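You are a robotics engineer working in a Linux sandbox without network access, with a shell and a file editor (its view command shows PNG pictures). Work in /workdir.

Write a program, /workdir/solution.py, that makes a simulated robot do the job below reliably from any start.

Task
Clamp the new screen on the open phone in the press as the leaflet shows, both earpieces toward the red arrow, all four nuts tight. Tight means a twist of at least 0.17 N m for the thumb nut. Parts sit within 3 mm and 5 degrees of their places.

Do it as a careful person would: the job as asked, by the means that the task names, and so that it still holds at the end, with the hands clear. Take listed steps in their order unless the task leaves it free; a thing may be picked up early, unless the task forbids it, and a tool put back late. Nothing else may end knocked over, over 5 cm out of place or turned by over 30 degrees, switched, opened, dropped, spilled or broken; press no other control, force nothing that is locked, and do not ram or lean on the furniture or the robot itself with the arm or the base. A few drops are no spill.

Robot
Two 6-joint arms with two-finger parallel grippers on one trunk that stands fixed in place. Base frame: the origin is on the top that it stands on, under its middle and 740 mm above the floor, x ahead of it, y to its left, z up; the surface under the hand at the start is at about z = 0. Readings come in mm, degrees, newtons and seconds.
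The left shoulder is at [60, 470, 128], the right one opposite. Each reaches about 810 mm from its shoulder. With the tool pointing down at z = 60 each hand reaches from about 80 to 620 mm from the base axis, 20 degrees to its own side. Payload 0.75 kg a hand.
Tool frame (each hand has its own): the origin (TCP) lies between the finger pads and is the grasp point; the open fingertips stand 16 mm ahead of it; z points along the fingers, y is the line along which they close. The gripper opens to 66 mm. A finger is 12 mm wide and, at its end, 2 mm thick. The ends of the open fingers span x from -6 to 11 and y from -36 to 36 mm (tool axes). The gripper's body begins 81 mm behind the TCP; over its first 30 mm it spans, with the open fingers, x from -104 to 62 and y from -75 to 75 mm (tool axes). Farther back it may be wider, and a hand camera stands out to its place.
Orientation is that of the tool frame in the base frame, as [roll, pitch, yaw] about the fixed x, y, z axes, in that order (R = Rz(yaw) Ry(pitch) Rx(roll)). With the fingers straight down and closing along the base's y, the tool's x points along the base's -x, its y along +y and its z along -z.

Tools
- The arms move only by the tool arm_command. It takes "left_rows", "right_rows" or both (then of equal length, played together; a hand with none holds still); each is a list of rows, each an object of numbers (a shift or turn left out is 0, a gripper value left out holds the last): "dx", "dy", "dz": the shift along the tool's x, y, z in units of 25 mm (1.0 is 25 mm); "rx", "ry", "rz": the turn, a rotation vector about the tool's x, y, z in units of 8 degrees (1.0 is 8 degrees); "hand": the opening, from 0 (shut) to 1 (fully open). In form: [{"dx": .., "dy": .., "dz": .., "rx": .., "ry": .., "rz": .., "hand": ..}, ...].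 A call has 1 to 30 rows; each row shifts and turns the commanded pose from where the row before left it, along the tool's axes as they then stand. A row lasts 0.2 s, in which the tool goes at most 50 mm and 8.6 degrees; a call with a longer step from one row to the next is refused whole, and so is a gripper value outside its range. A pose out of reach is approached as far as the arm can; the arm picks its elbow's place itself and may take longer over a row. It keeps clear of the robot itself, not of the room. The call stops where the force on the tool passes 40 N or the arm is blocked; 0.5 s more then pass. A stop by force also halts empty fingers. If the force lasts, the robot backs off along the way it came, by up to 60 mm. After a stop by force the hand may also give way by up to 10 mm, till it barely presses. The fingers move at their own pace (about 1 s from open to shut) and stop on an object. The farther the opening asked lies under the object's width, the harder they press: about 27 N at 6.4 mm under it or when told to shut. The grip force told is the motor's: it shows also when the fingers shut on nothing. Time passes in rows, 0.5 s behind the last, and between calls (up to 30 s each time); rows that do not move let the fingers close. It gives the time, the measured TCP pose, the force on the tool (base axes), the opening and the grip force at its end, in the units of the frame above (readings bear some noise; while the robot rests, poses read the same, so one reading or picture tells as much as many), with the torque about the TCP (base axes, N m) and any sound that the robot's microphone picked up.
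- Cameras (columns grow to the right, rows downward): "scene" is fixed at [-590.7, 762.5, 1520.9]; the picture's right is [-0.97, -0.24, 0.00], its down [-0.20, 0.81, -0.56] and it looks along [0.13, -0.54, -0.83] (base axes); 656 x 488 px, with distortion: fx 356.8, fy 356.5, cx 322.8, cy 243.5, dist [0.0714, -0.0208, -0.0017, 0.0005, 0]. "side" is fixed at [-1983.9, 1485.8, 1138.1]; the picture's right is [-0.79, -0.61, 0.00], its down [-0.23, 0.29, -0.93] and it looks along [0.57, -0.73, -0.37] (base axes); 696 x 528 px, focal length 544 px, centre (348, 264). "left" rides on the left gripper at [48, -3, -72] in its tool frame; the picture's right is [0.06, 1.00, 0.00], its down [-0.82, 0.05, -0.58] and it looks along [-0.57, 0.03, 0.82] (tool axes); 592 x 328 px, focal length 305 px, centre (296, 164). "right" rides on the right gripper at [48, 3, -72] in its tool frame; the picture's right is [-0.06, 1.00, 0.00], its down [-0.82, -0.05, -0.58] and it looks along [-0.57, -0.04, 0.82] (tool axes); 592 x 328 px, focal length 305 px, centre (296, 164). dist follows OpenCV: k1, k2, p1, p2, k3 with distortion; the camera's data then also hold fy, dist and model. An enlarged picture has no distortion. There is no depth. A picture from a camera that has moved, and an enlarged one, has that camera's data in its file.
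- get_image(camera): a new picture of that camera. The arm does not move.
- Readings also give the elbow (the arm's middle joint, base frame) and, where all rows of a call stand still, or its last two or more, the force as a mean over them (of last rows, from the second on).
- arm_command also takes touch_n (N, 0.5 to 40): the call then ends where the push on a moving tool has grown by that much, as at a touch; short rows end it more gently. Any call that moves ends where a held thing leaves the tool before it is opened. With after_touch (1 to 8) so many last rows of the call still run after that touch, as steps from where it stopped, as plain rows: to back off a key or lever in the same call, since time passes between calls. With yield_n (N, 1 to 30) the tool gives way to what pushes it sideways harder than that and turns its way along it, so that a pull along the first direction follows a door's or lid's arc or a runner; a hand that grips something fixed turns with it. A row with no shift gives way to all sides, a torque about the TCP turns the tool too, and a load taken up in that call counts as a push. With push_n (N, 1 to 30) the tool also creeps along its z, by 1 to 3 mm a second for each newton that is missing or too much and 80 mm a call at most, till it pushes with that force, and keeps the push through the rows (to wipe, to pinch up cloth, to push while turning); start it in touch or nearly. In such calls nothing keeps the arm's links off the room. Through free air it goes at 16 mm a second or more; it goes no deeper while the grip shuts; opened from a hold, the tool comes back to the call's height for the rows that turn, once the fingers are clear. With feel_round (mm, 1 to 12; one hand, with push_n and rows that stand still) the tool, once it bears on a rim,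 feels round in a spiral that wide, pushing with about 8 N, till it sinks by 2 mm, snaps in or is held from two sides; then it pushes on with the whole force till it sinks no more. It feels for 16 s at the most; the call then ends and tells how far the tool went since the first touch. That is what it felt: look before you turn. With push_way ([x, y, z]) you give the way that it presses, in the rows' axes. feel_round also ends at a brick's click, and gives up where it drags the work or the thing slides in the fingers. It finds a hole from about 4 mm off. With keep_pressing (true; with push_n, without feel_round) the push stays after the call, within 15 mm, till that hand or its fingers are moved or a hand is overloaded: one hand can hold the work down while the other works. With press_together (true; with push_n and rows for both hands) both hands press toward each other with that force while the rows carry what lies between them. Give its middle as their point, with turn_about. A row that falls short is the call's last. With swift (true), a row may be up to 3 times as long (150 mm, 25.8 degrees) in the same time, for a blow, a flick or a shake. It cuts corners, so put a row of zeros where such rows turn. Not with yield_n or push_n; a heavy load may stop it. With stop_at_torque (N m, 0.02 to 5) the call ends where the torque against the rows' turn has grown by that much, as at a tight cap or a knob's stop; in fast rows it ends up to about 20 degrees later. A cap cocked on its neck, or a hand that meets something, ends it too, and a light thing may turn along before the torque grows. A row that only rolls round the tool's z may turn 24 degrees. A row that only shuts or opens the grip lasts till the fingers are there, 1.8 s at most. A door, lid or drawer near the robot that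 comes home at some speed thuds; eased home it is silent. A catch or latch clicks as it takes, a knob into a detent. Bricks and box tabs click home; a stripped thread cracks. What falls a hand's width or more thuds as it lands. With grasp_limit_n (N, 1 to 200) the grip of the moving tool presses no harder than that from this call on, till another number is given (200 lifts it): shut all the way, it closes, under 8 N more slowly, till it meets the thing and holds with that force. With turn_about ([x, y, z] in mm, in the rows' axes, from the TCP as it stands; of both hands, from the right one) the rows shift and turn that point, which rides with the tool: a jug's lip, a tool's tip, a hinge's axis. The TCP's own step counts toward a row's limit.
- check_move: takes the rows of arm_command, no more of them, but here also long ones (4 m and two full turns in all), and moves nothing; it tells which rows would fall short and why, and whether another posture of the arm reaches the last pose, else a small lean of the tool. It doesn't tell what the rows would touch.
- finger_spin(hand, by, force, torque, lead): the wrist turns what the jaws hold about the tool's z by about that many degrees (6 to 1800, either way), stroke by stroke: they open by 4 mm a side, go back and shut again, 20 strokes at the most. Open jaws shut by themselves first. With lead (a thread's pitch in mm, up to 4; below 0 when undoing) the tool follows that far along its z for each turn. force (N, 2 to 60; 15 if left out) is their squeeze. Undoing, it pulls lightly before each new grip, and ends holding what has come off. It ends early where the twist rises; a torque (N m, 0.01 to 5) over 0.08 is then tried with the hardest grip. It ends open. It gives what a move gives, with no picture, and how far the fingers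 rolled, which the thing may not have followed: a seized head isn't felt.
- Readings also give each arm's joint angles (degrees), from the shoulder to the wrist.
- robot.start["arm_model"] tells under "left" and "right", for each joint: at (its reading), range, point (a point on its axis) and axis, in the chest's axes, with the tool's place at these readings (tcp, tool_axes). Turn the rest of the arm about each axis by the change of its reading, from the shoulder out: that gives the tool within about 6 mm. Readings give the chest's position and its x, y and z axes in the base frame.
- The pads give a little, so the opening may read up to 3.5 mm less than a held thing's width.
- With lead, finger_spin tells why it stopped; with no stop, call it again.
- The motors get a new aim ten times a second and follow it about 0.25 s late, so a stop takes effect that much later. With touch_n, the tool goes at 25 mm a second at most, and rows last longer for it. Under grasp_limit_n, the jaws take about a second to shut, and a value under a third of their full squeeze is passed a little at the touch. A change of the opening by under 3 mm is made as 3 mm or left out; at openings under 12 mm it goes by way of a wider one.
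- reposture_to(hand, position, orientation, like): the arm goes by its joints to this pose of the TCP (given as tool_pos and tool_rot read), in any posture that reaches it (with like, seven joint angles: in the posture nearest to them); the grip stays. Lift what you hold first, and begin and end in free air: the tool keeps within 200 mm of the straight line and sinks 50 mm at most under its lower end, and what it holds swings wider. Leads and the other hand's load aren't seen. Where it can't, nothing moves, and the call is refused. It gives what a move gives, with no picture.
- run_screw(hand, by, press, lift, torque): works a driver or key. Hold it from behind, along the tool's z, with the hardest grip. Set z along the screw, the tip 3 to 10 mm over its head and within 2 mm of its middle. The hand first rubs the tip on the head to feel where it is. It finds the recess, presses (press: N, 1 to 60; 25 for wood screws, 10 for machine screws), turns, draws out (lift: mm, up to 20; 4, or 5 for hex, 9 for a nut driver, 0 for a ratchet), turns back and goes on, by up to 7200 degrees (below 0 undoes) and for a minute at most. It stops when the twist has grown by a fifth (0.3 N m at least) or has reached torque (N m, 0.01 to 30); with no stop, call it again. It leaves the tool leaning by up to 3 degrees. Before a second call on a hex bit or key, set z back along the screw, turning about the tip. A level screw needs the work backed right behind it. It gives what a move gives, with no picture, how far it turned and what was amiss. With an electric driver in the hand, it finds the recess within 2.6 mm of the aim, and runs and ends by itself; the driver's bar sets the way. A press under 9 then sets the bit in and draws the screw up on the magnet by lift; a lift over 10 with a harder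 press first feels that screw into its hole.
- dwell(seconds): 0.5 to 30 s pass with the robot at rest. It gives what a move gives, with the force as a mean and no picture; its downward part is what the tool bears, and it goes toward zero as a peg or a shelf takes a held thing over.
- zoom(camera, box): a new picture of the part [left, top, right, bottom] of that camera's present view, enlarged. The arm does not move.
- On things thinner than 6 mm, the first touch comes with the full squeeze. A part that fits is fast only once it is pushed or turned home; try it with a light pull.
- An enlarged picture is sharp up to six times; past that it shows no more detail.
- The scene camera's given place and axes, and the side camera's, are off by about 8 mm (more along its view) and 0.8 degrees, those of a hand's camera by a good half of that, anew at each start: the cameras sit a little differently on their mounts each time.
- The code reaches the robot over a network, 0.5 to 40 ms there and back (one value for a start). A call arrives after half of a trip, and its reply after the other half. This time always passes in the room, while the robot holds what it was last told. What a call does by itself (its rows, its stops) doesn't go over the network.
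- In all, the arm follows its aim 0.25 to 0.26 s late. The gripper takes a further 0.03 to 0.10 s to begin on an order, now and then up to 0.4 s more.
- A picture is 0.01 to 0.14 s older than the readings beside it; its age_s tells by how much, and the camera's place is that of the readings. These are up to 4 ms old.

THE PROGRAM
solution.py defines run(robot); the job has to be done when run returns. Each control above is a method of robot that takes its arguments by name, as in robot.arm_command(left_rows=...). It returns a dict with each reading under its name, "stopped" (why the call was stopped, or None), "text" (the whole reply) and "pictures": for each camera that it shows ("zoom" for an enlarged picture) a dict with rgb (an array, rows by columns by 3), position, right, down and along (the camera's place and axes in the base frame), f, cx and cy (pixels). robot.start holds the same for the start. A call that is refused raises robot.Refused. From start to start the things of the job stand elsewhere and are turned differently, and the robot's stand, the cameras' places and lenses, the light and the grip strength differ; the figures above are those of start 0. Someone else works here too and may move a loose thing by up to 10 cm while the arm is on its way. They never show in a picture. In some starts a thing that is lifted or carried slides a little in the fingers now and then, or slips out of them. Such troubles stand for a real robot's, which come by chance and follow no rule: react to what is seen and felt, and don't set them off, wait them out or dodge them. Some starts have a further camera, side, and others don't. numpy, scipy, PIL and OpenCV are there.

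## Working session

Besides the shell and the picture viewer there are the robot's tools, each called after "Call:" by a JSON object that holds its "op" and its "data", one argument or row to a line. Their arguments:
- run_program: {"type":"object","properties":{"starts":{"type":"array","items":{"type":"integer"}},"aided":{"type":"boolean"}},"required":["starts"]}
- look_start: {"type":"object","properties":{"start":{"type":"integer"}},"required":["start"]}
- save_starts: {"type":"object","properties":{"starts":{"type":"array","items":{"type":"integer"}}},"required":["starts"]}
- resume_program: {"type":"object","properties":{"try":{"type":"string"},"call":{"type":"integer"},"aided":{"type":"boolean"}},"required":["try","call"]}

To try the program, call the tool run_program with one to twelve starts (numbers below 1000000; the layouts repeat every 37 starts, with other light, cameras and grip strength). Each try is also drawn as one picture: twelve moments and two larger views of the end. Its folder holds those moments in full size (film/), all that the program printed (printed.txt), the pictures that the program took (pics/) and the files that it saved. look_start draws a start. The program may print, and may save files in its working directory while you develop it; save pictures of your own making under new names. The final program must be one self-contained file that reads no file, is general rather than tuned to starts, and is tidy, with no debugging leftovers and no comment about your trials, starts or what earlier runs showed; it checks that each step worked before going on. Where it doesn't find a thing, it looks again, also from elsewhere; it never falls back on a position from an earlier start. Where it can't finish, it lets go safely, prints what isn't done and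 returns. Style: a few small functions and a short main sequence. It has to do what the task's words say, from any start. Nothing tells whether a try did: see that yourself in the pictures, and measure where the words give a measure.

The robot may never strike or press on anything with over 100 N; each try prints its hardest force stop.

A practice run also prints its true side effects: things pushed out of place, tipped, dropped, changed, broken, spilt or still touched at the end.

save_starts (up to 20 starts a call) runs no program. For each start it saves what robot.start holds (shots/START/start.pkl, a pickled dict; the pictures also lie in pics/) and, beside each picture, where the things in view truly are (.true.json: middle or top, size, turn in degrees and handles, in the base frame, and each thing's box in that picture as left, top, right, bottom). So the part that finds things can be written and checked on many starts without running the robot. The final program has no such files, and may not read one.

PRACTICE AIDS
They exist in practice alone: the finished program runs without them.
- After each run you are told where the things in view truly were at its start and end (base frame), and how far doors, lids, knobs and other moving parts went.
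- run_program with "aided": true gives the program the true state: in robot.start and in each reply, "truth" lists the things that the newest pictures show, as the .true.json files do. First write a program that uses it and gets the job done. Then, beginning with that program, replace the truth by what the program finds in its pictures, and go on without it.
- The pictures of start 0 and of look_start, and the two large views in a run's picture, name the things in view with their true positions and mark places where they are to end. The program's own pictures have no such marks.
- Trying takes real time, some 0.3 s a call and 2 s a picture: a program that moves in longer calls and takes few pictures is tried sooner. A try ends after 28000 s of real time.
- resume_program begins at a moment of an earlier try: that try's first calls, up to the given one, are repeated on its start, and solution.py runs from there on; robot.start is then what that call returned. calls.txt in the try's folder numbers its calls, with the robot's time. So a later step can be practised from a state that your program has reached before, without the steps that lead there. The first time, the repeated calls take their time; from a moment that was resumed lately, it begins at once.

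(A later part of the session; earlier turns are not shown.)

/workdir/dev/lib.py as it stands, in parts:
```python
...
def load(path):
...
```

View /tmp/a.png

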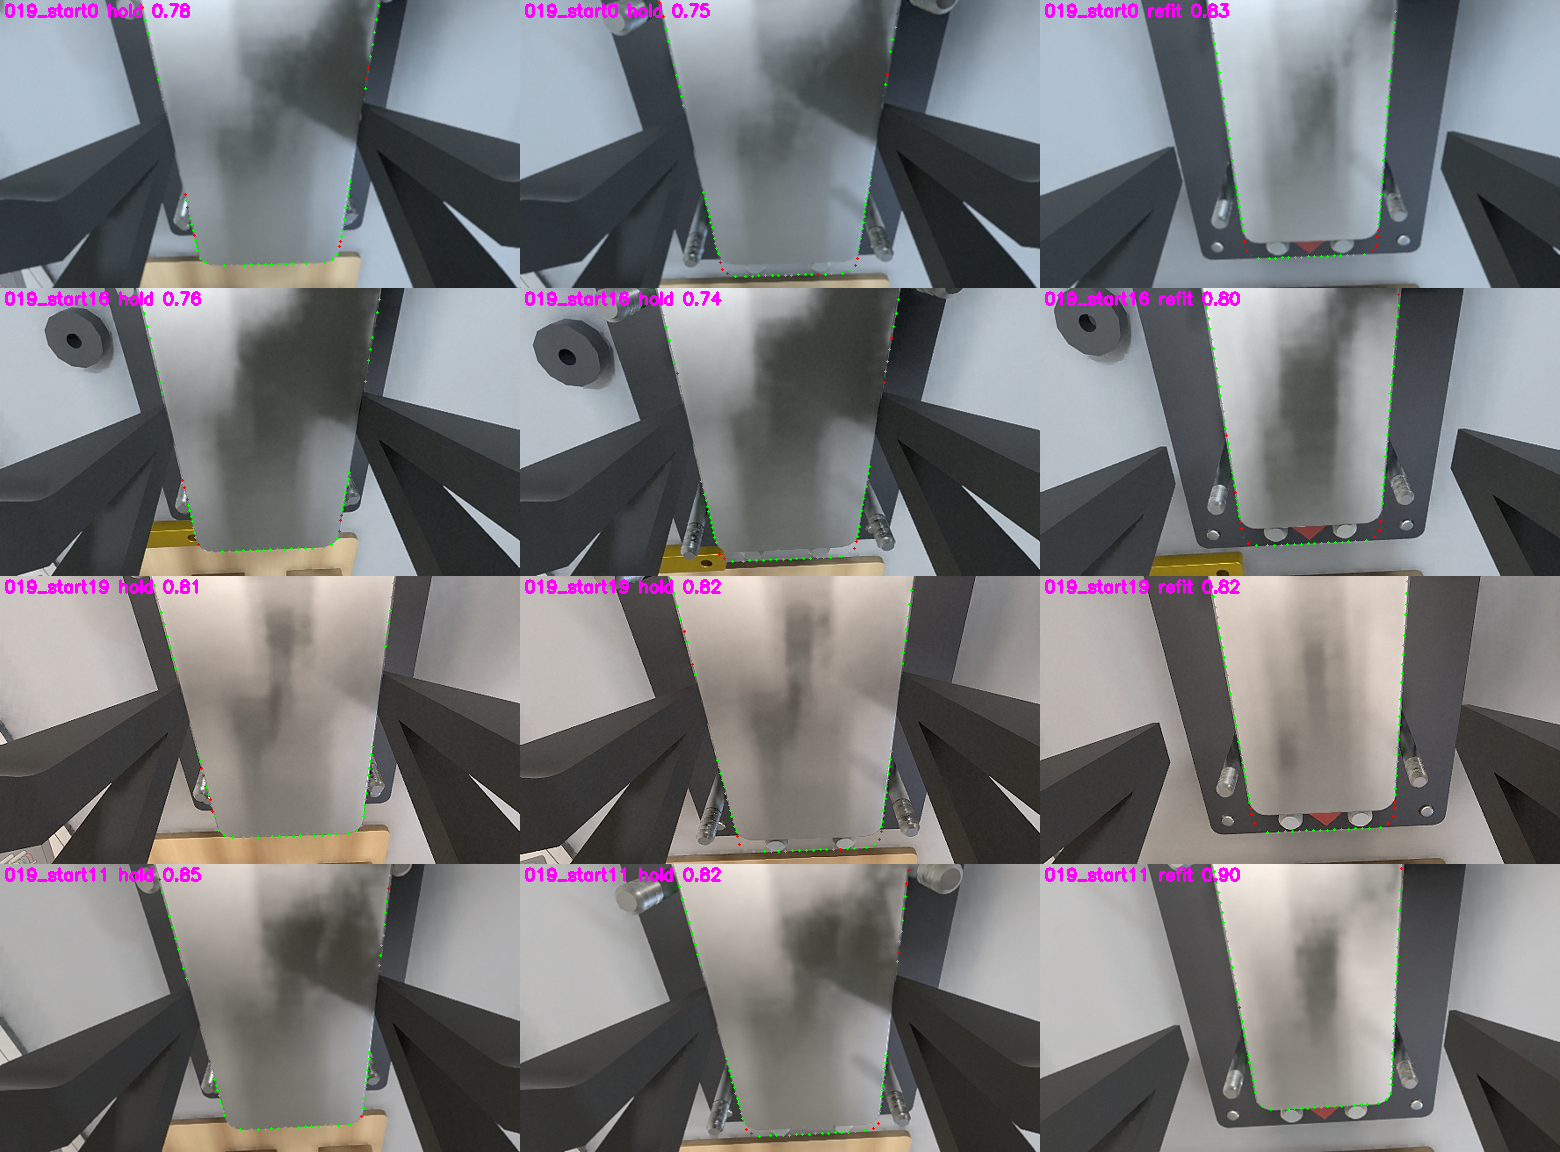

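```bash
cd /workdir/dev; grep -v "hover\|sink\|  turn\|candidate" ../runs/019_start11/out.txt | awk '/DONE pressure/{c++} c>=1' | cut -c1-420 | sed -n '10,40p'; grep SHORT ../runs/019_start11/out.txt; echo; grep -v "sink\|  turn\|candidate" ../runs/019_start13/out.txt | cut -c1-200 | sed -n '8,24p';  grep -B4 "no longer" ../runs/019_start0/out.txt ../runs/019_start19/out.txt ../runs/025_start4/out.txt | cut -c1-200; python3 - <<'EOF'
import json
d=json.load(open('/workdir/shots/0/pics/000_scene.true.json'))
for t in (d if isinstance(d,list) else d['things']): print(t)
EOF
```

```text
  hold [ 0.1  0.  -0.2  0.1  0.1  0.1] 0.97 65 opening 16.8
  gate 17.4 True [-0.4   0.97 12.54]
  refit clamp bar [-1.4  0.1  2.7 -0.2  0.5 -0. ] z 65.1 lean 1 0.83 0.83 81
  sits clamp bar [-1.9  0.3  2.1 -0.2  0.6 -0. ]
DONE clamp bar 804.7
PICK clamp bar right 804.7
  refit clamp bar [ 0.3 -0.2 -0.2  3.6 -0.1  0. ] z 9.6 lean 4 0.98 0.98 129
  refit thumb nut [-0.2  0.1 -0.3 -0.1  0.  -0.2] z 13.9 lean 0 0.98 0.98 59
  sits clamp bar [ 31.3 407.4 -53.4   2.7  -2.9 -89.9]
  grip [22.  0. 10.  0. 32.  0.] 29.6 [ 53.  -4. 148. -18.  63. -27.] [58. 41. 64. 27. 91. 55.]
SHORT right hand out of reach, approached as far as the arm can: row 4 (row 4: the arm would meet the robot's body; short by 13.0 mm and 0.0 degrees) | right joints allow a turn about the tool's z of: [200.0, -140.0]
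TROUBLE the right arm was stopped on its way 819.2
STOCK [(' bar', 178, -426, 3, 4), (' nut', 302, -444, 7, 0), (' nut', 180, -348, 8, 0), (' nut', 42, -171, 7, 0), (' nut', 379, -297, 7, 0)] missing []
ASIDE thumb nut right [ 180. -348.    8.] 0 864.6
   rooms [13.93 10.93 10.93 10.93]
  refit thumb nut [ 0.1 -0.  -0.6 -0.1  0.4  0.7] z 14.2 lean 1 1.0 1.0 64
  grip [-0. -0.  6.  0. -0. 45.] 37.0 to [ 148. -323.   14.    0.    0.   15.]
  refit thumb nut [ 0.1  0.1  0.2  0.1 -0.4 -0.4] z 14.3 lean 0 0.98 0.97 125
  shut 22.8 [-1.11 -0.25 -0.89] 26.9
  hold [-0.1  0.   0.4  0.1 -0.3  0.3] 0.98 43 opening 22.8
TROUBLE the clamp bar cannot be gripped 959.3
STOCK [(' bar', 178, -427, 2, 3), (' nut', 147, -323, 6, 0), (' nut', 379, -297, 6, 0), (' nut', 302, -443, 7, 0), (' nut', 42, -171, 8, 0)] missing []
TROUBLE the clamp bar cannot be gripped 1059.5
STOCK [(' bar', 179, -426, 4, 3), (' nut', 147, -322, 7, 0), (' nut', 379, -297, 6, 0), (' nut', 302, -444, 7, 0), (' nut', 42, -171, 7, 0)] missing []
TROUBLE the clamp bar cannot be gripped 1162.3
STOCK [(' bar', 178, -427, 3, 3), (' nut', 148, -322, 8, 0), (' nut', 302, -444, 7, 0), (' nut', 379, -297, 7, 0), (' nut', 42, -171, 7, 0)] missing []
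TROUBLE the clamp bar cannot be gripped 1263.0
STOCK [(' bar', 178, -426, 3, 3), (' nut', 147, -322, 7, 0), (' nut', 302, -444, 6, 0), (' nut', 379, -297, 7, 0), (' nut', 42, -171, 7, 0)] missing []
TROUBLE the clamp bar cannot be gripped 1365.1
STOCK [(' bar', 178, -426, 3, 3), (' nut', 302, -444, 7, 0), (' nut', 147, -322, 7, 0), (' nut', 41, -171, 7, 0), (' nut', 379, -297, 7, 0)] missing []
TROUBLE the clamp bar cannot be gripped 1464.2
SHORT right hand out of reach, approached as far as the arm can: row 4 (row 4: the arm would meet the robot's body; short by 13.0 mm and 0.0 degrees) | right joints allow a turn about the tool's z of: [200.0, -140.0]
SHORT right hand out of reach, approached as far as the arm can: row 3 (row 3: the arm would meet the robot's body; short by 11.0 mm and 0.0 degrees) | right joints allow a turn about the tool's z of: [0.0, -140.0]

calibration [ 0.   -0.   -0.   -0.45 -0.    0.    0.04  0.95 -0.6   1.25 -0.68  0.47 -0.11 -0.01  0.01 -0.01 -1.96 -0.61  0.02 -0.04  0.8   0.86 -0.54 -3.66 -0.63  4.51 -5.53 -2.58  3.71  0.02 -0.62 -
 -0.39] cost 95.00260763636284 157
  fixture leaflet [ -21. -160.   -7.   -0.    0.  180.] 0.49
  fixture tray [254. -40. -12.  -0.  -0.  -0.] 0.6
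  fixture rack [-225. -109.   -4.    0.    0.    0.] 0.74
STOCK [('bed', 436, 274, 19, 0), ('hone', 330, 161, 18, 0), ('reen', 410, 159, 17, 0), ('pad', 488, 158, 19, 0), (' bar', 373, -357, 5, 0), (' bar', 292, -270, 4, 0), ('late', 151, -82, 5, 0), (' nut'
PICK guide pin right 153.3
  refit guide pin [ 0.7 -1.2 -2.4  0.3 -0.   0. ] z 45.4 lean 0 0.9 0.9 46
  sits guide pin [-100.1 -114.6   -4.6    0.2   -0.     0.1]
  grip [ 1.  0. -6.  0. -0.  0.] 22.0 [ 30.  35.  75.   0.  70. -60.] [ 47.  29.  84.  -0.  66. -12.]
  refit guide pin [-0.7 -0.3  2.  -0.2  0.2 -0. ] z 47.4 lean 0 0.63 0.38 67
TROUBLE the guide pin is no longer where it was 186.6
STOCK [('bed', 435, 273, 20, 0), ('hone', 330, 161, 19, 0), ('reen', 409, 158, 17, 0), ('pad', 488, 158, 20, 1), (' bar', 373, -357, 6, 0), (' bar', 291, -270, 4, 0), ('late', 151, -82, 4, 0), (' nut'
PICK guide pin right 231.2
  refit guide pin [ 0.3 -0.6 -1.6  0.1  0.1  0. ] z 45.7 lean 0 0.86 0.86 44
  sits guide pin [-100.5 -114.7   -4.3    0.     0.     0.1]
  grip [ 1.  0. -6.  0. -0.  0.] 22.0 [ 30.  34.  75.  -0.  69. -60.] [ 47.  29.  84.  -0.  66. -12.]
../runs/019_start0/out.txt-  refit guide pin [ 0.1 -0.6  0.6 -0.8 -0.1 -0. ] z 49.1 lean 1 0.85 0.85 44
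../runs/019_start0/out.txt-  sits guide pin [-139.1 -144.5   -0.9   -0.7   -0.2   -0.2]
../runs/019_start0/out.txt-  grip [ -0.  -1.  -6.  -0.  -0. -90.] 22.0 [ 37.  10. 115.  -4.  55.  39.] [ 75.  35.  73.  -3.  71. -14.]
../runs/019_start0/out.txt-  refit guide pin [-0.3  0.2 -0.2  0.3  0.3 -0. ] z 48.9 lean 0 0.6 0.27 63
../runs/019_start0/out.txt:TROUBLE the guide pin is no longer where it was 241.4
--
../runs/019_start0/out.txt-  refit thumb nut [-0.  0.  0.  0. -0.  0.] z 14.0 lean 0 0 0 0
../runs/019_start0/out.txt-  sits thumb nut [269.8 -50.6 -55.1  31.8   1.7 -12. ]
../runs/019_start0/out.txt-  grip [  0.  -0.   6.   0.  -0. 105.] 37.0 [ 18.   3. 135.  43.  18. -70.] [76. 26. 80. -3. 74.  2.]
../runs/019_start0/out.txt-  refit thumb nut [ 0.2 -0.1 -0.6 -0.3  0.6 -0.3] z 26.1 lean 32 0.36 0.07 44
../runs/019_start0/out.txt:TROUBLE the thumb nut is no longer where it was 1111.2
--
../runs/019_start19/out.txt-  refit thumb nut [ 0.3  0.7 -0.9  0.2  0.2 -8.8] z 13.7 lean 0 1.0 1.0 64
../runs/019_start19/out.txt-  sits thumb nut [ -80.4 -186.2  -68.1    0.1    0.2    3.3]
../runs/019_start19/out.txt-  grip [-0. -0.  6.  0. -0. 75.] 37.0 [ 57.  -2. 137.  -2.  44.  -6.] [55. 24. 83. -3. 71. 11.]
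../runs/019_start19/out.txt-  refit thumb nut [ 0.   0.  -0.  -0.  -0.  -0.5] z 13.7 lean 0 0.5 0.0 64
../runs/019_start19/out.txt:TROUBLE the thumb nut is no longer where it was 967.6
--
../runs/025_start4/out.txt-  refit thumb nut [-0.   0.  -0.2 -2.6  1.   0.3] z 13.6 lean 5 0.72 0.72 46
../runs/025_start4/out.txt-  sits thumb nut [ 38.8 -23.  -68.2  -3.2   3.9 -10.3]
../runs/025_start4/out.txt-  grip [  0.  -0.   6.   0.  -0. 165.] 37.0 [-53.  32.  84.  -6.  59. 140.] [-71.  30.  74.  -0.  72.   6.]
../runs/025_start4/out.txt-  refit thumb nut [ 0.   0.   0.9  0.6 -0.1 -0. ] z 14.4 lean 5 0.59 0.44 75
../runs/025_start4/out.txt:TROUBLE the thumb nut is no longer where it was
{'name': 'press bed', 'centre': [273.0, 272.0, 18.0], 'size': [122.0, 58.0, 8.0], 'yaw': 0.0, 'tilt': 0, 'foot_top_z': [14.0, 22.0], 'box': [150, 290, 179, 308]}
{'name': 'open phone', 'centre': [180.0, 164.0, 18.0], 'size': [122.0, 58.0, 8.0], 'yaw': -90.0, 'tilt': 0, 'foot_top_z': [14.0, 22.0], 'box': [182, 270, 205, 295]}
{'name': 'new screen', 'centre': [258.0, 164.0, 15.0], 'size': [122.0, 58.0, 3.0], 'yaw': -90.0, 'tilt': 0, 'foot_top_z': [14.0, 17.0], 'box': [167, 267, 190, 292]}
{'name': 'press pad', 'centre': [336.0, 164.0, 18.0], 'size': [122.0, 58.0, 8.0], 'yaw': -90.0, 'tilt': 0, 'foot_top_z': [14.0, 22.0], 'box': [151, 263, 174, 288]}
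{'name': 'pressure plate', 'centre': [246.0, -491.0, 4.0], 'size': [122.0, 58.0, 8.0], 'yaw': 142.0, 'tilt': 0, 'foot_top_z': [0.0, 8.0], 'box': [223, 173, 243, 189]}
{'name': 'guide pin', 'centre': [348.0, -224.0, 26.0], 'size': [10.0, 10.0, 44.0], 'yaw': 90.0, 'tilt': 0, 'foot_top_z': [4.0, 48.0]}
{'name': 'guide pin', 'centre': [348.0, -262.0, 26.0], 'size': [10.0, 10.0, 44.0], 'yaw': 90.0, 'tilt': 0, 'foot_top_z': [4.0, 48.0]}
{'name': 'guide pin', 'centre': [348.0, -300.0, 26.0], 'size': [10.0, 10.0, 44.0], 'yaw': 90.0, 'tilt': 0, 'foot_top_z': [4.0, 48.0]}
{'name': 'guide pin', 'centre': [348.0, -338.0, 26.0], 'size': [10.0, 10.0, 44.0], 'yaw': 90.0, 'tilt': 0, 'foot_top_z': [4.0, 48.0]}
{'name': 'clamp bar', 'centre': [95.0, -113.0, 5.0], 'size': [18.0, 90.0, 10.0], 'yaw': -93.0, 'tilt': 0, 'foot_top_z': [0.0, 10.0], 'box': [225, 236, 240, 242]}
{'name': 'clamp bar', 'centre': [195.0, -362.0, 5.0], 'size': [18.0, 90.0, 10.0], 'yaw': -63.0, 'tilt': 0, 'foot_top_z': [0.0, 10.0], 'box': [224, 196, 242, 202]}
{'name': 'thumb nut', 'centre': [339.0, -104.0, 7.0], 'size': [25.0, 25.0, 14.0], 'yaw': 98.0, 'tilt': 0, 'foot_top_z': [0.0, 14.0], 'box': [185, 228, 191, 233]}
{'name': 'thumb nut', 'centre': [297.0, -463.0, 12.0], 'size': [25.0, 25.0, 14.0], 'yaw': -33.0, 'tilt': 90, 'foot_top_z': [-5.0, 28.0]}
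{'name': 'thumb nut', 'centre': [413.0, -319.0, 7.0], 'size': [25.0, 25.0, 14.0], 'yaw': -62.0, 'tilt': 0, 'foot_top_z': [0.0, 14.0]}
{'name': 'thumb nut', 'centre': [393.0, -412.0, 7.0], 'size': [25.0, 25.0, 14.0], 'yaw': 10.0, 'tilt': 0, 'foot_top_z': [0.0, 14.0]}
{'name': 'leaflet', 'centre': [487.0, -56.0, 133.0], 'size': [420.0, 193.0, 265.0], 'yaw': -90.0, 'tilt': 0, 'foot_top_z': [0.0, 265.0], 'box': [93, 164, 192, 273]}
```

View /workdir/runs/019_start11/film.png

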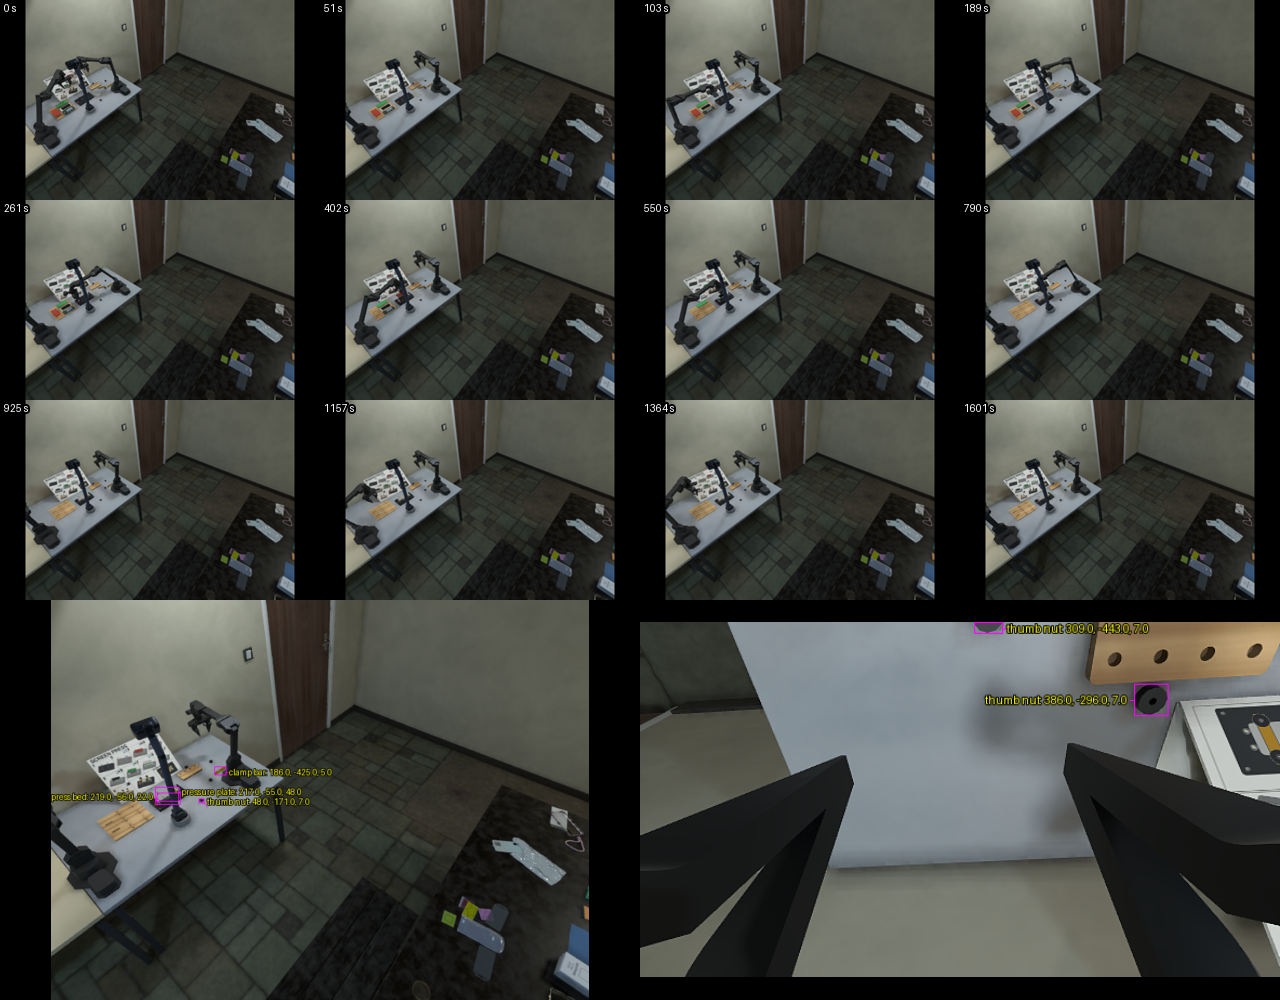

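```bash
cd /workdir/dev; ls -la . src; wc -l src/*.py; cat build.sh; cat src/10_geometry.py src/11_debug.py src/15_shapes.py src/16_parts.py
```

```text
.:
total 456
drwxr-xr-x 3 agent agent  4096 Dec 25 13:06 .
drwxr-xr-x 8 agent agent  4096 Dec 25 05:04 ..
-rw-r--r-- 1 agent agent   710 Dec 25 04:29 a1.py
-rw-r--r-- 1 agent agent   744 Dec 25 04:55 a10.py
-rw-r--r-- 1 agent agent   684 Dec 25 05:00 a11.py
-rw-r--r-- 1 agent agent  1748 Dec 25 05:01 a12.py
-rw-r--r-- 1 agent agent  1521 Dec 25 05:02 a13.py
-rw-r--r-- 1 agent agent   613 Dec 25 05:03 a14.py
-rw-r--r-- 1 agent agent  1575 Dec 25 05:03 a15.py
-rw-r--r-- 1 agent agent   936 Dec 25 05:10 a16.py
-rw-r--r-- 1 agent agent   409 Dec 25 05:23 a17.py
-rw-r--r-- 1 agent agent  2203 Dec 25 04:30 a2.py
-rw-r--r-- 1 agent agent  4063 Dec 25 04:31 a3.py
-rw-r--r-- 1 agent agent   542 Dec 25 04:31 a4.py
-rw-r--r-- 1 agent agent  2023 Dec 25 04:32 a5.py
-rw-r--r-- 1 agent agent  1002 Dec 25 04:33 a6.py
-rw-r--r-- 1 agent agent  1994 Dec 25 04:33 a7.py
-rw-r--r-- 1 agent agent  2976 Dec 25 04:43 a8.py
-rw-r--r-- 1 agent agent  1294 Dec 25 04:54 a9.py
-rw-r--r-- 1 agent agent   431 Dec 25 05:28 b1.py
-rw-r--r-- 1 agent agent  1430 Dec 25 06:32 b10.py
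-rw-r--r-- 1 agent agent   292 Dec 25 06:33 b11.py
-rw-r--r-- 1 agent agent  1450 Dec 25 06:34 b12.py
-rw-r--r-- 1 agent agent   495 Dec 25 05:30 b2.py
-rw-r--r-- 1 agent agent  1043 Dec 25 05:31 b3.py
-rw-r--r-- 1 agent agent   679 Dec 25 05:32 b4.py
-rw-r--r-- 1 agent agent  1618 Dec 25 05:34 b5.py
-rw-r--r-- 1 agent agent   541 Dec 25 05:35 b6.py
-rw-r--r-- 1 agent agent   775 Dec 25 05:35 b7.py
-rw-r--r-- 1 agent agent   512 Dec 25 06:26 b8.py
-rw-r--r-- 1 agent agent   404 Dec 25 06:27 b9.py
-rwxr-xr-x 1 agent agent   158 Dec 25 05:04 build.sh
-rw-r--r-- 1 agent agent  2746 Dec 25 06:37 c1.py
-rw-r--r-- 1 agent agent   300 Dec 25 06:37 c2.py
-rw-r--r-- 1 agent agent   962 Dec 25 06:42 c3.py
-rw-r--r-- 1 agent agent   872 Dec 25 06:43 c4.py
-rw-r--r-- 1 agent agent  1306 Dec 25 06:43 c5.py
-rw-r--r-- 1 agent agent   816 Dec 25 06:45 c6.py
-rw-r--r-- 1 agent agent   733 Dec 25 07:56 d1.py
-rw-r--r-- 1 agent agent   437 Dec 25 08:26 d10.py
-rw-r--r-- 1 agent agent   502 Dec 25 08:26 d11.py
-rw-r--r-- 1 agent agent  1476 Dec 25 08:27 d12.py
-rw-r--r-- 1 agent agent   836 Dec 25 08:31 d13.py
-rw-r--r-- 1 agent agent  1052 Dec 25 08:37 d14.py
-rw-r--r-- 1 agent agent  1775 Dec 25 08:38 d15.py
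-rw-r--r-- 1 agent agent   635 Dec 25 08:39 d16.py
-rw-r--r-- 1 agent agent   888 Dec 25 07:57 d2.py
-rw-r--r-- 1 agent agent   603 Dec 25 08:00 d3.py
-rw-r--r-- 1 agent agent  1199 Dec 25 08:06 d4.py
-rw-r--r-- 1 agent agent   656 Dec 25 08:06 d5.py
-rw-r--r-- 1 agent agent  1406 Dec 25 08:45 d6.py
-rw-r--r-- 1 agent agent   670 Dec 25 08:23 d7.py
-rw-r--r-- 1 agent agent  1063 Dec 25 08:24 d8.py
-rw-r--r-- 1 agent agent  1285 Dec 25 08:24 d9.py
-rw-r--r-- 1 agent agent  1023 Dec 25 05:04 e1.py
-rw-r--r-- 1 agent agent  1107 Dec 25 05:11 e2.py
-rw-r--r-- 1 agent agent  3029 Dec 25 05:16 e3.py
-rw-r--r-- 1 agent agent   897 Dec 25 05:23 e4.py
-rw-r--r-- 1 agent agent  7173 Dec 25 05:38 e5.py
-rw-r--r-- 1 agent agent  1189 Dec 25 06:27 e6.py
-rw-r--r-- 1 agent agent  4660 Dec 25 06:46 e7.py
-rw-r--r-- 1 agent agent  2460 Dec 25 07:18 e8.py
-rw-r--r-- 1 agent agent  1521 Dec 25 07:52 e9.py
-rw-r--r-- 1 agent agent   331 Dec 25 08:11 ed.py
-rw-r--r-- 1 agent agent   570 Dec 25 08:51 f1.py
-rw-r--r-- 1 agent agent   177 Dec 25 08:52 f2.py
-rw-r--r-- 1 agent agent   589 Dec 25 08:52 f3.py
-rw-r--r-- 1 agent agent   571 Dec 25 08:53 f4.py
-rw-r--r-- 1 agent agent   238 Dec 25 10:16 f5.py
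-rw-r--r-- 1 agent agent   820 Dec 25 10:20 g1.py
-rw-r--r-- 1 agent agent   947 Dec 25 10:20 g2.py
-rw-r--r-- 1 agent agent   491 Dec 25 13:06 g3.py
-rw-r--r-- 1 agent agent  1538 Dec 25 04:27 kin.py
-rw-r--r-- 1 agent agent  1685 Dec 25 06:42 lib.py
-rw-r--r-- 1 agent agent  2060 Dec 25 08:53 mk.py
-rw-r--r-- 1 agent agent  2145 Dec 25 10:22 mkres.py
-rw-r--r-- 1 agent agent  3440 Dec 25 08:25 mock.py
-rw-r--r-- 1 agent agent  1519 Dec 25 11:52 n1.py
-rwxr-xr-x 1 agent agent   300 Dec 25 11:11 nl.sh
-rw-r--r-- 1 agent agent   922 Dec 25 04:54 pl.py
-rw-r--r-- 1 agent agent 16187 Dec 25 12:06 res.py
-rw-r--r-- 1 agent agent 74319 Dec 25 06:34 sight014.pkl
drwxr-xr-x 2 agent agent  4096 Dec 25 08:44 src
-rw-r--r-- 1 agent agent   764 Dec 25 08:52 top.py
-rw-r--r-- 1 agent agent  2634 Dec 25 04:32 v0.py
-rw-r--r-- 1 agent agent  1844 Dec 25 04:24 x0.py
-rw-r--r-- 1 agent agent  2170 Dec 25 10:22 x1.py
-rw-r--r-- 1 agent agent  2773 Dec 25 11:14 x2.py
-rw-r--r-- 1 agent agent  2790 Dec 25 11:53 x3.py
-rw-r--r-- 1 agent agent  3780 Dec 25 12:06 x4.py
-rw-r--r-- 1 agent agent  3152 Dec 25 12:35 x5.py

src:
total 112
drwxr-xr-x 2 agent agent  4096 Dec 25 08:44 .
drwxr-xr-x 3 agent agent  4096 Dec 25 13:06 ..
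-rw-r--r-- 1 agent agent  4242 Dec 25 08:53 10_geometry.py
-rw-r--r-- 1 agent agent   595 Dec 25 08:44 11_debug.py
-rw-r--r-- 1 agent agent  3130 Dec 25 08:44 15_shapes.py
-rw-r--r-- 1 agent agent  3084 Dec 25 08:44 16_parts.py
-rw-r--r-- 1 agent agent  8002 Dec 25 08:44 20_edges.py
-rw-r--r-- 1 agent agent 10092 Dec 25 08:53 30_arm.py
-rw-r--r-- 1 agent agent  3979 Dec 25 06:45 40_calibrate.py
-rw-r--r-- 1 agent agent  4387 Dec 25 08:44 50_world.py
-rw-r--r-- 1 agent agent  3124 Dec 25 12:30 55_search.py
-rw-r--r-- 1 agent agent  8219 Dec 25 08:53 60_bench.py
-rw-r--r-- 1 agent agent  5653 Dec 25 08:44 65_stock.py
-rw-r--r-- 1 agent agent  4095 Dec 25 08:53 66_survey.py
-rw-r--r-- 1 agent agent  7977 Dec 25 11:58 70_handling.py
-rw-r--r-- 1 agent agent  4170 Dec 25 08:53 75_nuts.py
-rw-r--r-- 1 agent agent  6150 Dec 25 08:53 80_job.py
  121 src/10_geometry.py
   12 src/11_debug.py
   71 src/15_shapes.py
   72 src/16_parts.py
  147 src/20_edges.py
  215 src/30_arm.py
   79 src/40_calibrate.py
   86 src/50_world.py
   51 src/55_search.py
  140 src/60_bench.py
   98 src/65_stock.py
   80 src/66_survey.py
  159 src/70_handling.py
   89 src/75_nuts.py
  133 src/80_job.py
 1553 total
#!/bin/bash
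# usage: build.sh [experiment.py]
cd /workdir/dev; cat src/*.py $1 > ../solution.py; python3 -m py_compile ../solution.py && wc -l ../solution.py
"""Clamp a new screen on an open phone in the screen press.

Units are mm and degrees; a pose is a 4 x 4 matrix.  The pose of a thing is
that of the middle of its top face, with x along its length and z up.
"""
import collections
import contextlib
import functools
import itertools

import cv2
import numpy as np
from scipy.ndimage import gaussian_filter1d
from scipy.optimize import least_squares
from scipy.spatial.transform import Rotation

inv = np.linalg.inv
norm = np.linalg.norm


class Trouble(Exception):
    """A step did not work out."""


# ---------------------------------------------------------------- geometry

def pose(xyz=(0, 0, 0), turn=(0, 0, 0)):
    """The pose with this position and this rotation vector."""
    result = np.eye(4)
    result[:3, :3] = cv2.Rodrigues(np.radians(np.asarray(turn, float)))[0]
    result[:3, 3] = xyz
    return result


def flat(x=0, y=0, z=0, yaw=0):
    return pose((x, y, z), (0, 0, yaw))


def twist(frame):
    """Position and rotation vector of a pose, as six numbers."""
    return np.r_[frame[:3, 3], Rotation.from_matrix(frame[:3, :3]).as_rotvec(degrees=True)]


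def apply(frame, points):
    return points @ frame[:3, :3].T + frame[:3, 3]


def raised(frame, height):
    return flat(z=height) @ frame


def yaw_of(frame):
    return np.degrees(np.arctan2(frame[1, 0], frame[0, 0]))


def lean_of(frame):
    return np.degrees(np.arccos(np.clip(frame[2, 2], -1, 1)))


def apart(a, b):
    """Horizontal distance between two poses."""
    return norm(a[:2, 3] - b[:2, 3])


def on_axis(axis, frame):
    """A pose, set straight and centred on the z axis of another."""
    local = inv(axis) @ frame
    return axis @ flat(z=local[2, 3], yaw=yaw_of(local))


def unit(vectors):
    return vectors / (norm(vectors, axis=-1, keepdims=True) + 1e-12)


def about(axis, degrees):
    """Rotation matrices about one coordinate axis, for any array of angles."""
    angle = np.radians(degrees)
    i, j = (axis + 1) % 3, (axis + 2) % 3
    result = np.zeros(np.shape(angle) + (3, 3))
    result[..., axis, axis] = 1
    result[..., i, i] = result[..., j, j] = np.cos(angle)
    result[..., j, i] = np.sin(angle)
    result[..., i, j] = -np.sin(angle)
    return result


class Linkage:
    """Forward and inverse kinematics of one arm; both take arrays of cases."""

    def __init__(self, model, chest):
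        shoulder, elbow, wrist = np.array(model['point'])[[1, 3, 5]]
        rise = elbow - shoulder
        self.shoulder = shoulder + chest
        self.upper, self.fore, self.hand = norm(rise), norm(wrist - elbow), norm(model['tcp'] - wrist)
        ahead = rise[:2] @ unit((wrist - shoulder)[:2])
        self.crank = np.degrees(np.arctan2(ahead, rise[2])) - model['at'][1]
        self.limits = np.delete(model['range'], 2, 0).T

    def forward(self, q):
        waist = about(2, q[..., 0])
        upper = waist @ about(1, q[..., 1] + self.crank)
        fore = waist @ about(1, q[..., 1] + q[..., 2] - 90)
        tool = fore @ about(0, q[..., 3]) @ about(1, q[..., 4]) @ about(0, q[..., 5]) @ about(1, 90)
        result = np.zeros(q.shape[:-1] + (4, 4))
        result[..., :3, :3], result[..., 3, 3] = tool, 1
        result[..., :3, 3] = (self.shoulder + self.upper * upper[..., 2]
                              + self.fore * fore[..., 0] + self.hand * tool[..., 2])
        return result

    def inverse(self, tool):
        x, y, z = np.moveaxis(tool[..., :3, 3] - self.hand * tool[..., :3, 2] - self.shoulder, -1, 0)
        cosine = (x * x + y * y + z * z - self.upper ** 2 - self.fore ** 2) / (2 * self.upper * self.fore)
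        bend = np.arccos(np.clip(cosine, -1, 1))
        slope = (np.arctan2(np.hypot(x, y), z)
                 - np.arctan2(self.fore * np.sin(bend), self.upper + self.fore * np.cos(bend)))
        waist = np.arctan2(y, x)
        fore = about(2, np.degrees(waist)) @ about(1, np.degrees(slope + bend) - 90)
        m = fore.swapaxes(-1, -2) @ tool[..., :3, :3] @ about(1, -90)
        q = np.stack([waist, slope, bend, np.arctan2(m[..., 1, 0], -m[..., 2, 0]),
                      np.arccos(np.clip(m[..., 0, 0], -1, 1)), np.arctan2(m[..., 0, 1], m[..., 0, 2])], -1)
        return np.degrees(q) + [0, -self.crank, self.crank, 0, 0, 0]


import pickle, time
_OUT = []
def log(*a):
    if not _OUT: _OUT.append(open('out.txt', 'w')); np.set_printoptions(precision=2, suppress=True, linewidth=220)
    print(*a, file=_OUT[0], flush=True)
def tail(reply): return ' | '.join(l for l in reply['text'].split('\n') if not l.startswith(('left_', 'right_', 'chest', 'clock')))[:500]
DATA = []
def pack(v): return dict(side=v.arm.side, q=v.q, opening=v.opening, rgb=v.rgb.round().astype(np.uint8), f=v.f, cx=v.centre[0], cy=v.centre[1])
KEEP = {}
def names(things): return [(o.kind.name, o.kind.size, o.kind.radius, o.pose) for o in things]


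# ---------------------------------------------------------------- what the things look like
# A shape takes the eye's place in the thing's frame and gives the edges that show from there:
# rows of point, tangent, outward direction and colour step from inside to outside (zero: any).

GAMMA, FAINTEST_EDGE, EDGE_NOISE, SEARCH_REACH = 2.4, 2.5, .8, 60
ANY, DARK = np.zeros(3), np.ones(3) / 3
RED, GREEN, BLUE, YELLOW = np.array([[-1, .5, .5], [.5, -1, .5], [.7, 0, -.7], [-.5, -.5, 1]])
WOOD = np.array([-.7, 0, .7])
UP = np.array([0, 0, 1.])

PRESS_TOP, STUD_HEIGHT, PIN_HEIGHT = 18, 52.4, 32
HOLES = [(y, x) for y in (66.8, -66.8) for x in (14.5, -14.5)]
STUDS = [(y, x) for y in (38.3, -38.3) for x in (32.8, -32.8)]
SCREWS = [(y, x) for y in (90, -90) for x in (50, -50)]
ARROW = np.array([[80, -16, 1.5], [96, 0, 1.5], [80, 16, 1.5]])
FINGER_HULL = np.array([[x, y, z] for z, xs, ys in ((17, (-7, 9), (-.5, 3)), (-45, (-36, 28), (-1, 22)))
                        for x in xs for y in ys], float)


def edges(points, tangents, outward, tint):
    return np.hstack(np.broadcast_arrays(points, tangents, outward, tint))


def line(a, b, count, outward=None, tint=ANY):
    a, b = np.array(a, float), np.array(b, float)
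    points = a + (np.arange(count)[:, None] + 1) / (count + 1) * (b - a)
    return edges(points, unit(b - a), np.cross(unit(b - a), UP) if outward is None else outward, tint)


def arc(centre, radius, count, tint=ANY, start=0, sweep=360):
    turns = about(2, start + (np.arange(count) + .5) / count * sweep)
    return edges(centre + radius * turns[:, :, 0], turns[:, :, 1], turns[:, :, 0], tint)


def oblong(length, width, radius, pitch, tint=ANY):
    """A rectangle with round corners."""
    parts = []
    for quarter, (a, b) in enumerate([(length / 2, width / 2), (width / 2, length / 2)] * 2):
        turn = about(2, 90 * quarter)
        parts += [line(turn @ [a, radius - b, 0], turn @ [a, b - radius, 0], int(2 * (b - radius) / pitch), tint=tint),
                  arc(turn @ [a - radius, b - radius, 0], radius, int(radius / pitch + 1), tint, 90 * quarter, 90)]
    return np.vstack(parts)


def facing(rim, eye):
    """Which edges of a top face have their side wall turned to the eye."""
    return ((eye - rim[:, :3]) * rim[:, 6:9]).sum(1) > 0


def lowered(rim, depth):
    return rim - np.eye(12)[2] * depth


PRESS_RIM = oblong(200, 120, 6.5, 4, DARK)
PRESS_MARKS = np.vstack([arc((*at, 0), 5.6, 14, DARK) for at in HOLES]
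                        + [arc((*at, 1.1), 2.7, 8, -DARK) for at in SCREWS]
                        + [line(ARROW[i - 1], ARROW[i], 8, tint=RED) for i in range(3)])


def press_shape(eye):
    return np.vstack([PRESS_RIM[~facing(PRESS_RIM, eye)], PRESS_MARKS])


def finger_shape(opening):
    one = np.vstack([line((17.1, 12.2, -20), (9.7, -.4, 14), 14, [1, 0, 0], DARK),
                     line((7.5, 0, 16.4), (-1.8, 0, 16.4), 10, [0, -1, 0], DARK),
                     line((-1.8, 0, 16.4), (-9.8, 0, -30), 20, [0, -1, 0], DARK)]) + np.eye(12)[1] * opening / 2
    both = np.vstack([one, one * np.r_[[1, -1, 1] * 3, 1, 1, 1]])
    return lambda eye: both


def prism(rim, height):
    """The outline of a convex prism under a rim."""
    up = np.eye(12)[8]
    return lambda eye: np.vstack([rim[facing(rim, eye) != (eye[2] > 0)] + up,
                                  lowered(rim[facing(rim, eye) != (eye[2] < -height)], height) - up])


def flanks(eye, radius, top, bottom, count, tint):
    """The two lines along which a cylinder's wall turns out of sight."""
    angle = np.degrees(np.arctan2(eye[1], eye[0]) + np.arccos(min(radius / norm(eye[:2]), 1)) * np.array([1, -1]))
    return np.vstack([line(radius * out + top * UP, radius * out + bottom * UP, count, out, tint)
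                      for out in about(2, angle)[:, :, 0]])


def placed(shape, frame):
    """A shape as it stands in another frame."""
    def there(eye):
        points, tangents, outward, tints = np.split(shape(apply(inv(frame), eye)), 4, 1)
        return edges(apply(frame, points), tangents @ frame[:3, :3].T, outward @ frame[:3, :3].T, tints)
    return there


def patch(left, right, near, far, tint, pitch=4):
    """A rectangle printed on a top face."""
    return oblong(right - left, far - near, .5, pitch, tint) + np.r_[(left + right) / 2, (near + far) / 2, np.zeros(10)]


def face(*parts):
    """A shape that looks the same from everywhere above it."""
    rows = np.vstack(parts)
    return lambda eye: rows


def slab_shape(tint, width=57.4, marks=()):
    return face(oblong(121.5, width, 7, 3, tint), *marks)


PHONE_MARKS = [lowered(mark, -.2) for mark in (patch(-43.6, 22.9, -22.5, 8.3, -DARK), patch(48.7, 53.9, -10.2, 10.2, -DARK, 2),
                                               patch(-57.4, 57.4, -25.7, 25.7, DARK))]
SCREEN_MARKS = [patch(-54.5, 44.1, -25.5, 25.5, DARK, 3), patch(49.8, 53.4, -10.3, 10.3, DARK, 2)]
BAR_TOP = face(oblong(89.6, 17.6, 2, 2, YELLOW), *[arc((x, 0, 0), 4, 14, DARK) for x in (32.8, -32.8)])
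NUT_CORNERS = 12.54 * about(2, np.arange(12) * 30)[:, :, 0]
NUT_HEAD = prism(np.vstack([line(NUT_CORNERS[i - 1], NUT_CORNERS[i], 4, tint=DARK) for i in range(12)]), 10.4)
NUT_BORE, NUT_COLLAR = arc((0, 0, 0), 3.33, 16), arc((0, 0, -14), 7, 24)
PIN_FLAT = arc((0, 0, 0), 3.62, 16)


def nut_shape(eye):
    parts = [NUT_HEAD(eye)]
    slope = (eye[2] + 7) / norm(eye)
    if slope > .3:
        parts.append(NUT_BORE)
    if slope < -.3:
        parts += [NUT_COLLAR, lowered(NUT_BORE, 14)]
    if abs(slope) < .6:
        parts.append(flanks(eye, 12.3, 0, -10.4, 6, DARK))
    if abs(slope) <= .3:
        parts += [NUT_COLLAR[facing(NUT_COLLAR, eye) != (slope < 0)], flanks(eye, 7, -11.5, -14, 2, ANY)]
    return np.vstack(parts)


def pin_shape(length):
    """A pin that shows this far down from its top."""
    body = prism(arc((0, 0, 0), 5, 24), length - 2.2)
    return lambda eye: np.vstack([lowered(body(eye + 2.2 * UP), 2.2), PIN_FLAT,
                                  flanks(eye, 5, -2.2, -length, 14, ANY)])


LEAFLET_FOOT = face(line((-210, 0, 0), (210, 0, 0), 28, tint=-DARK),
                    line((210, 0, 0), (210, 30, 0), 12, tint=-DARK), line((-210, 30, 0), (-210, 0, 0), 12, tint=-DARK))
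```

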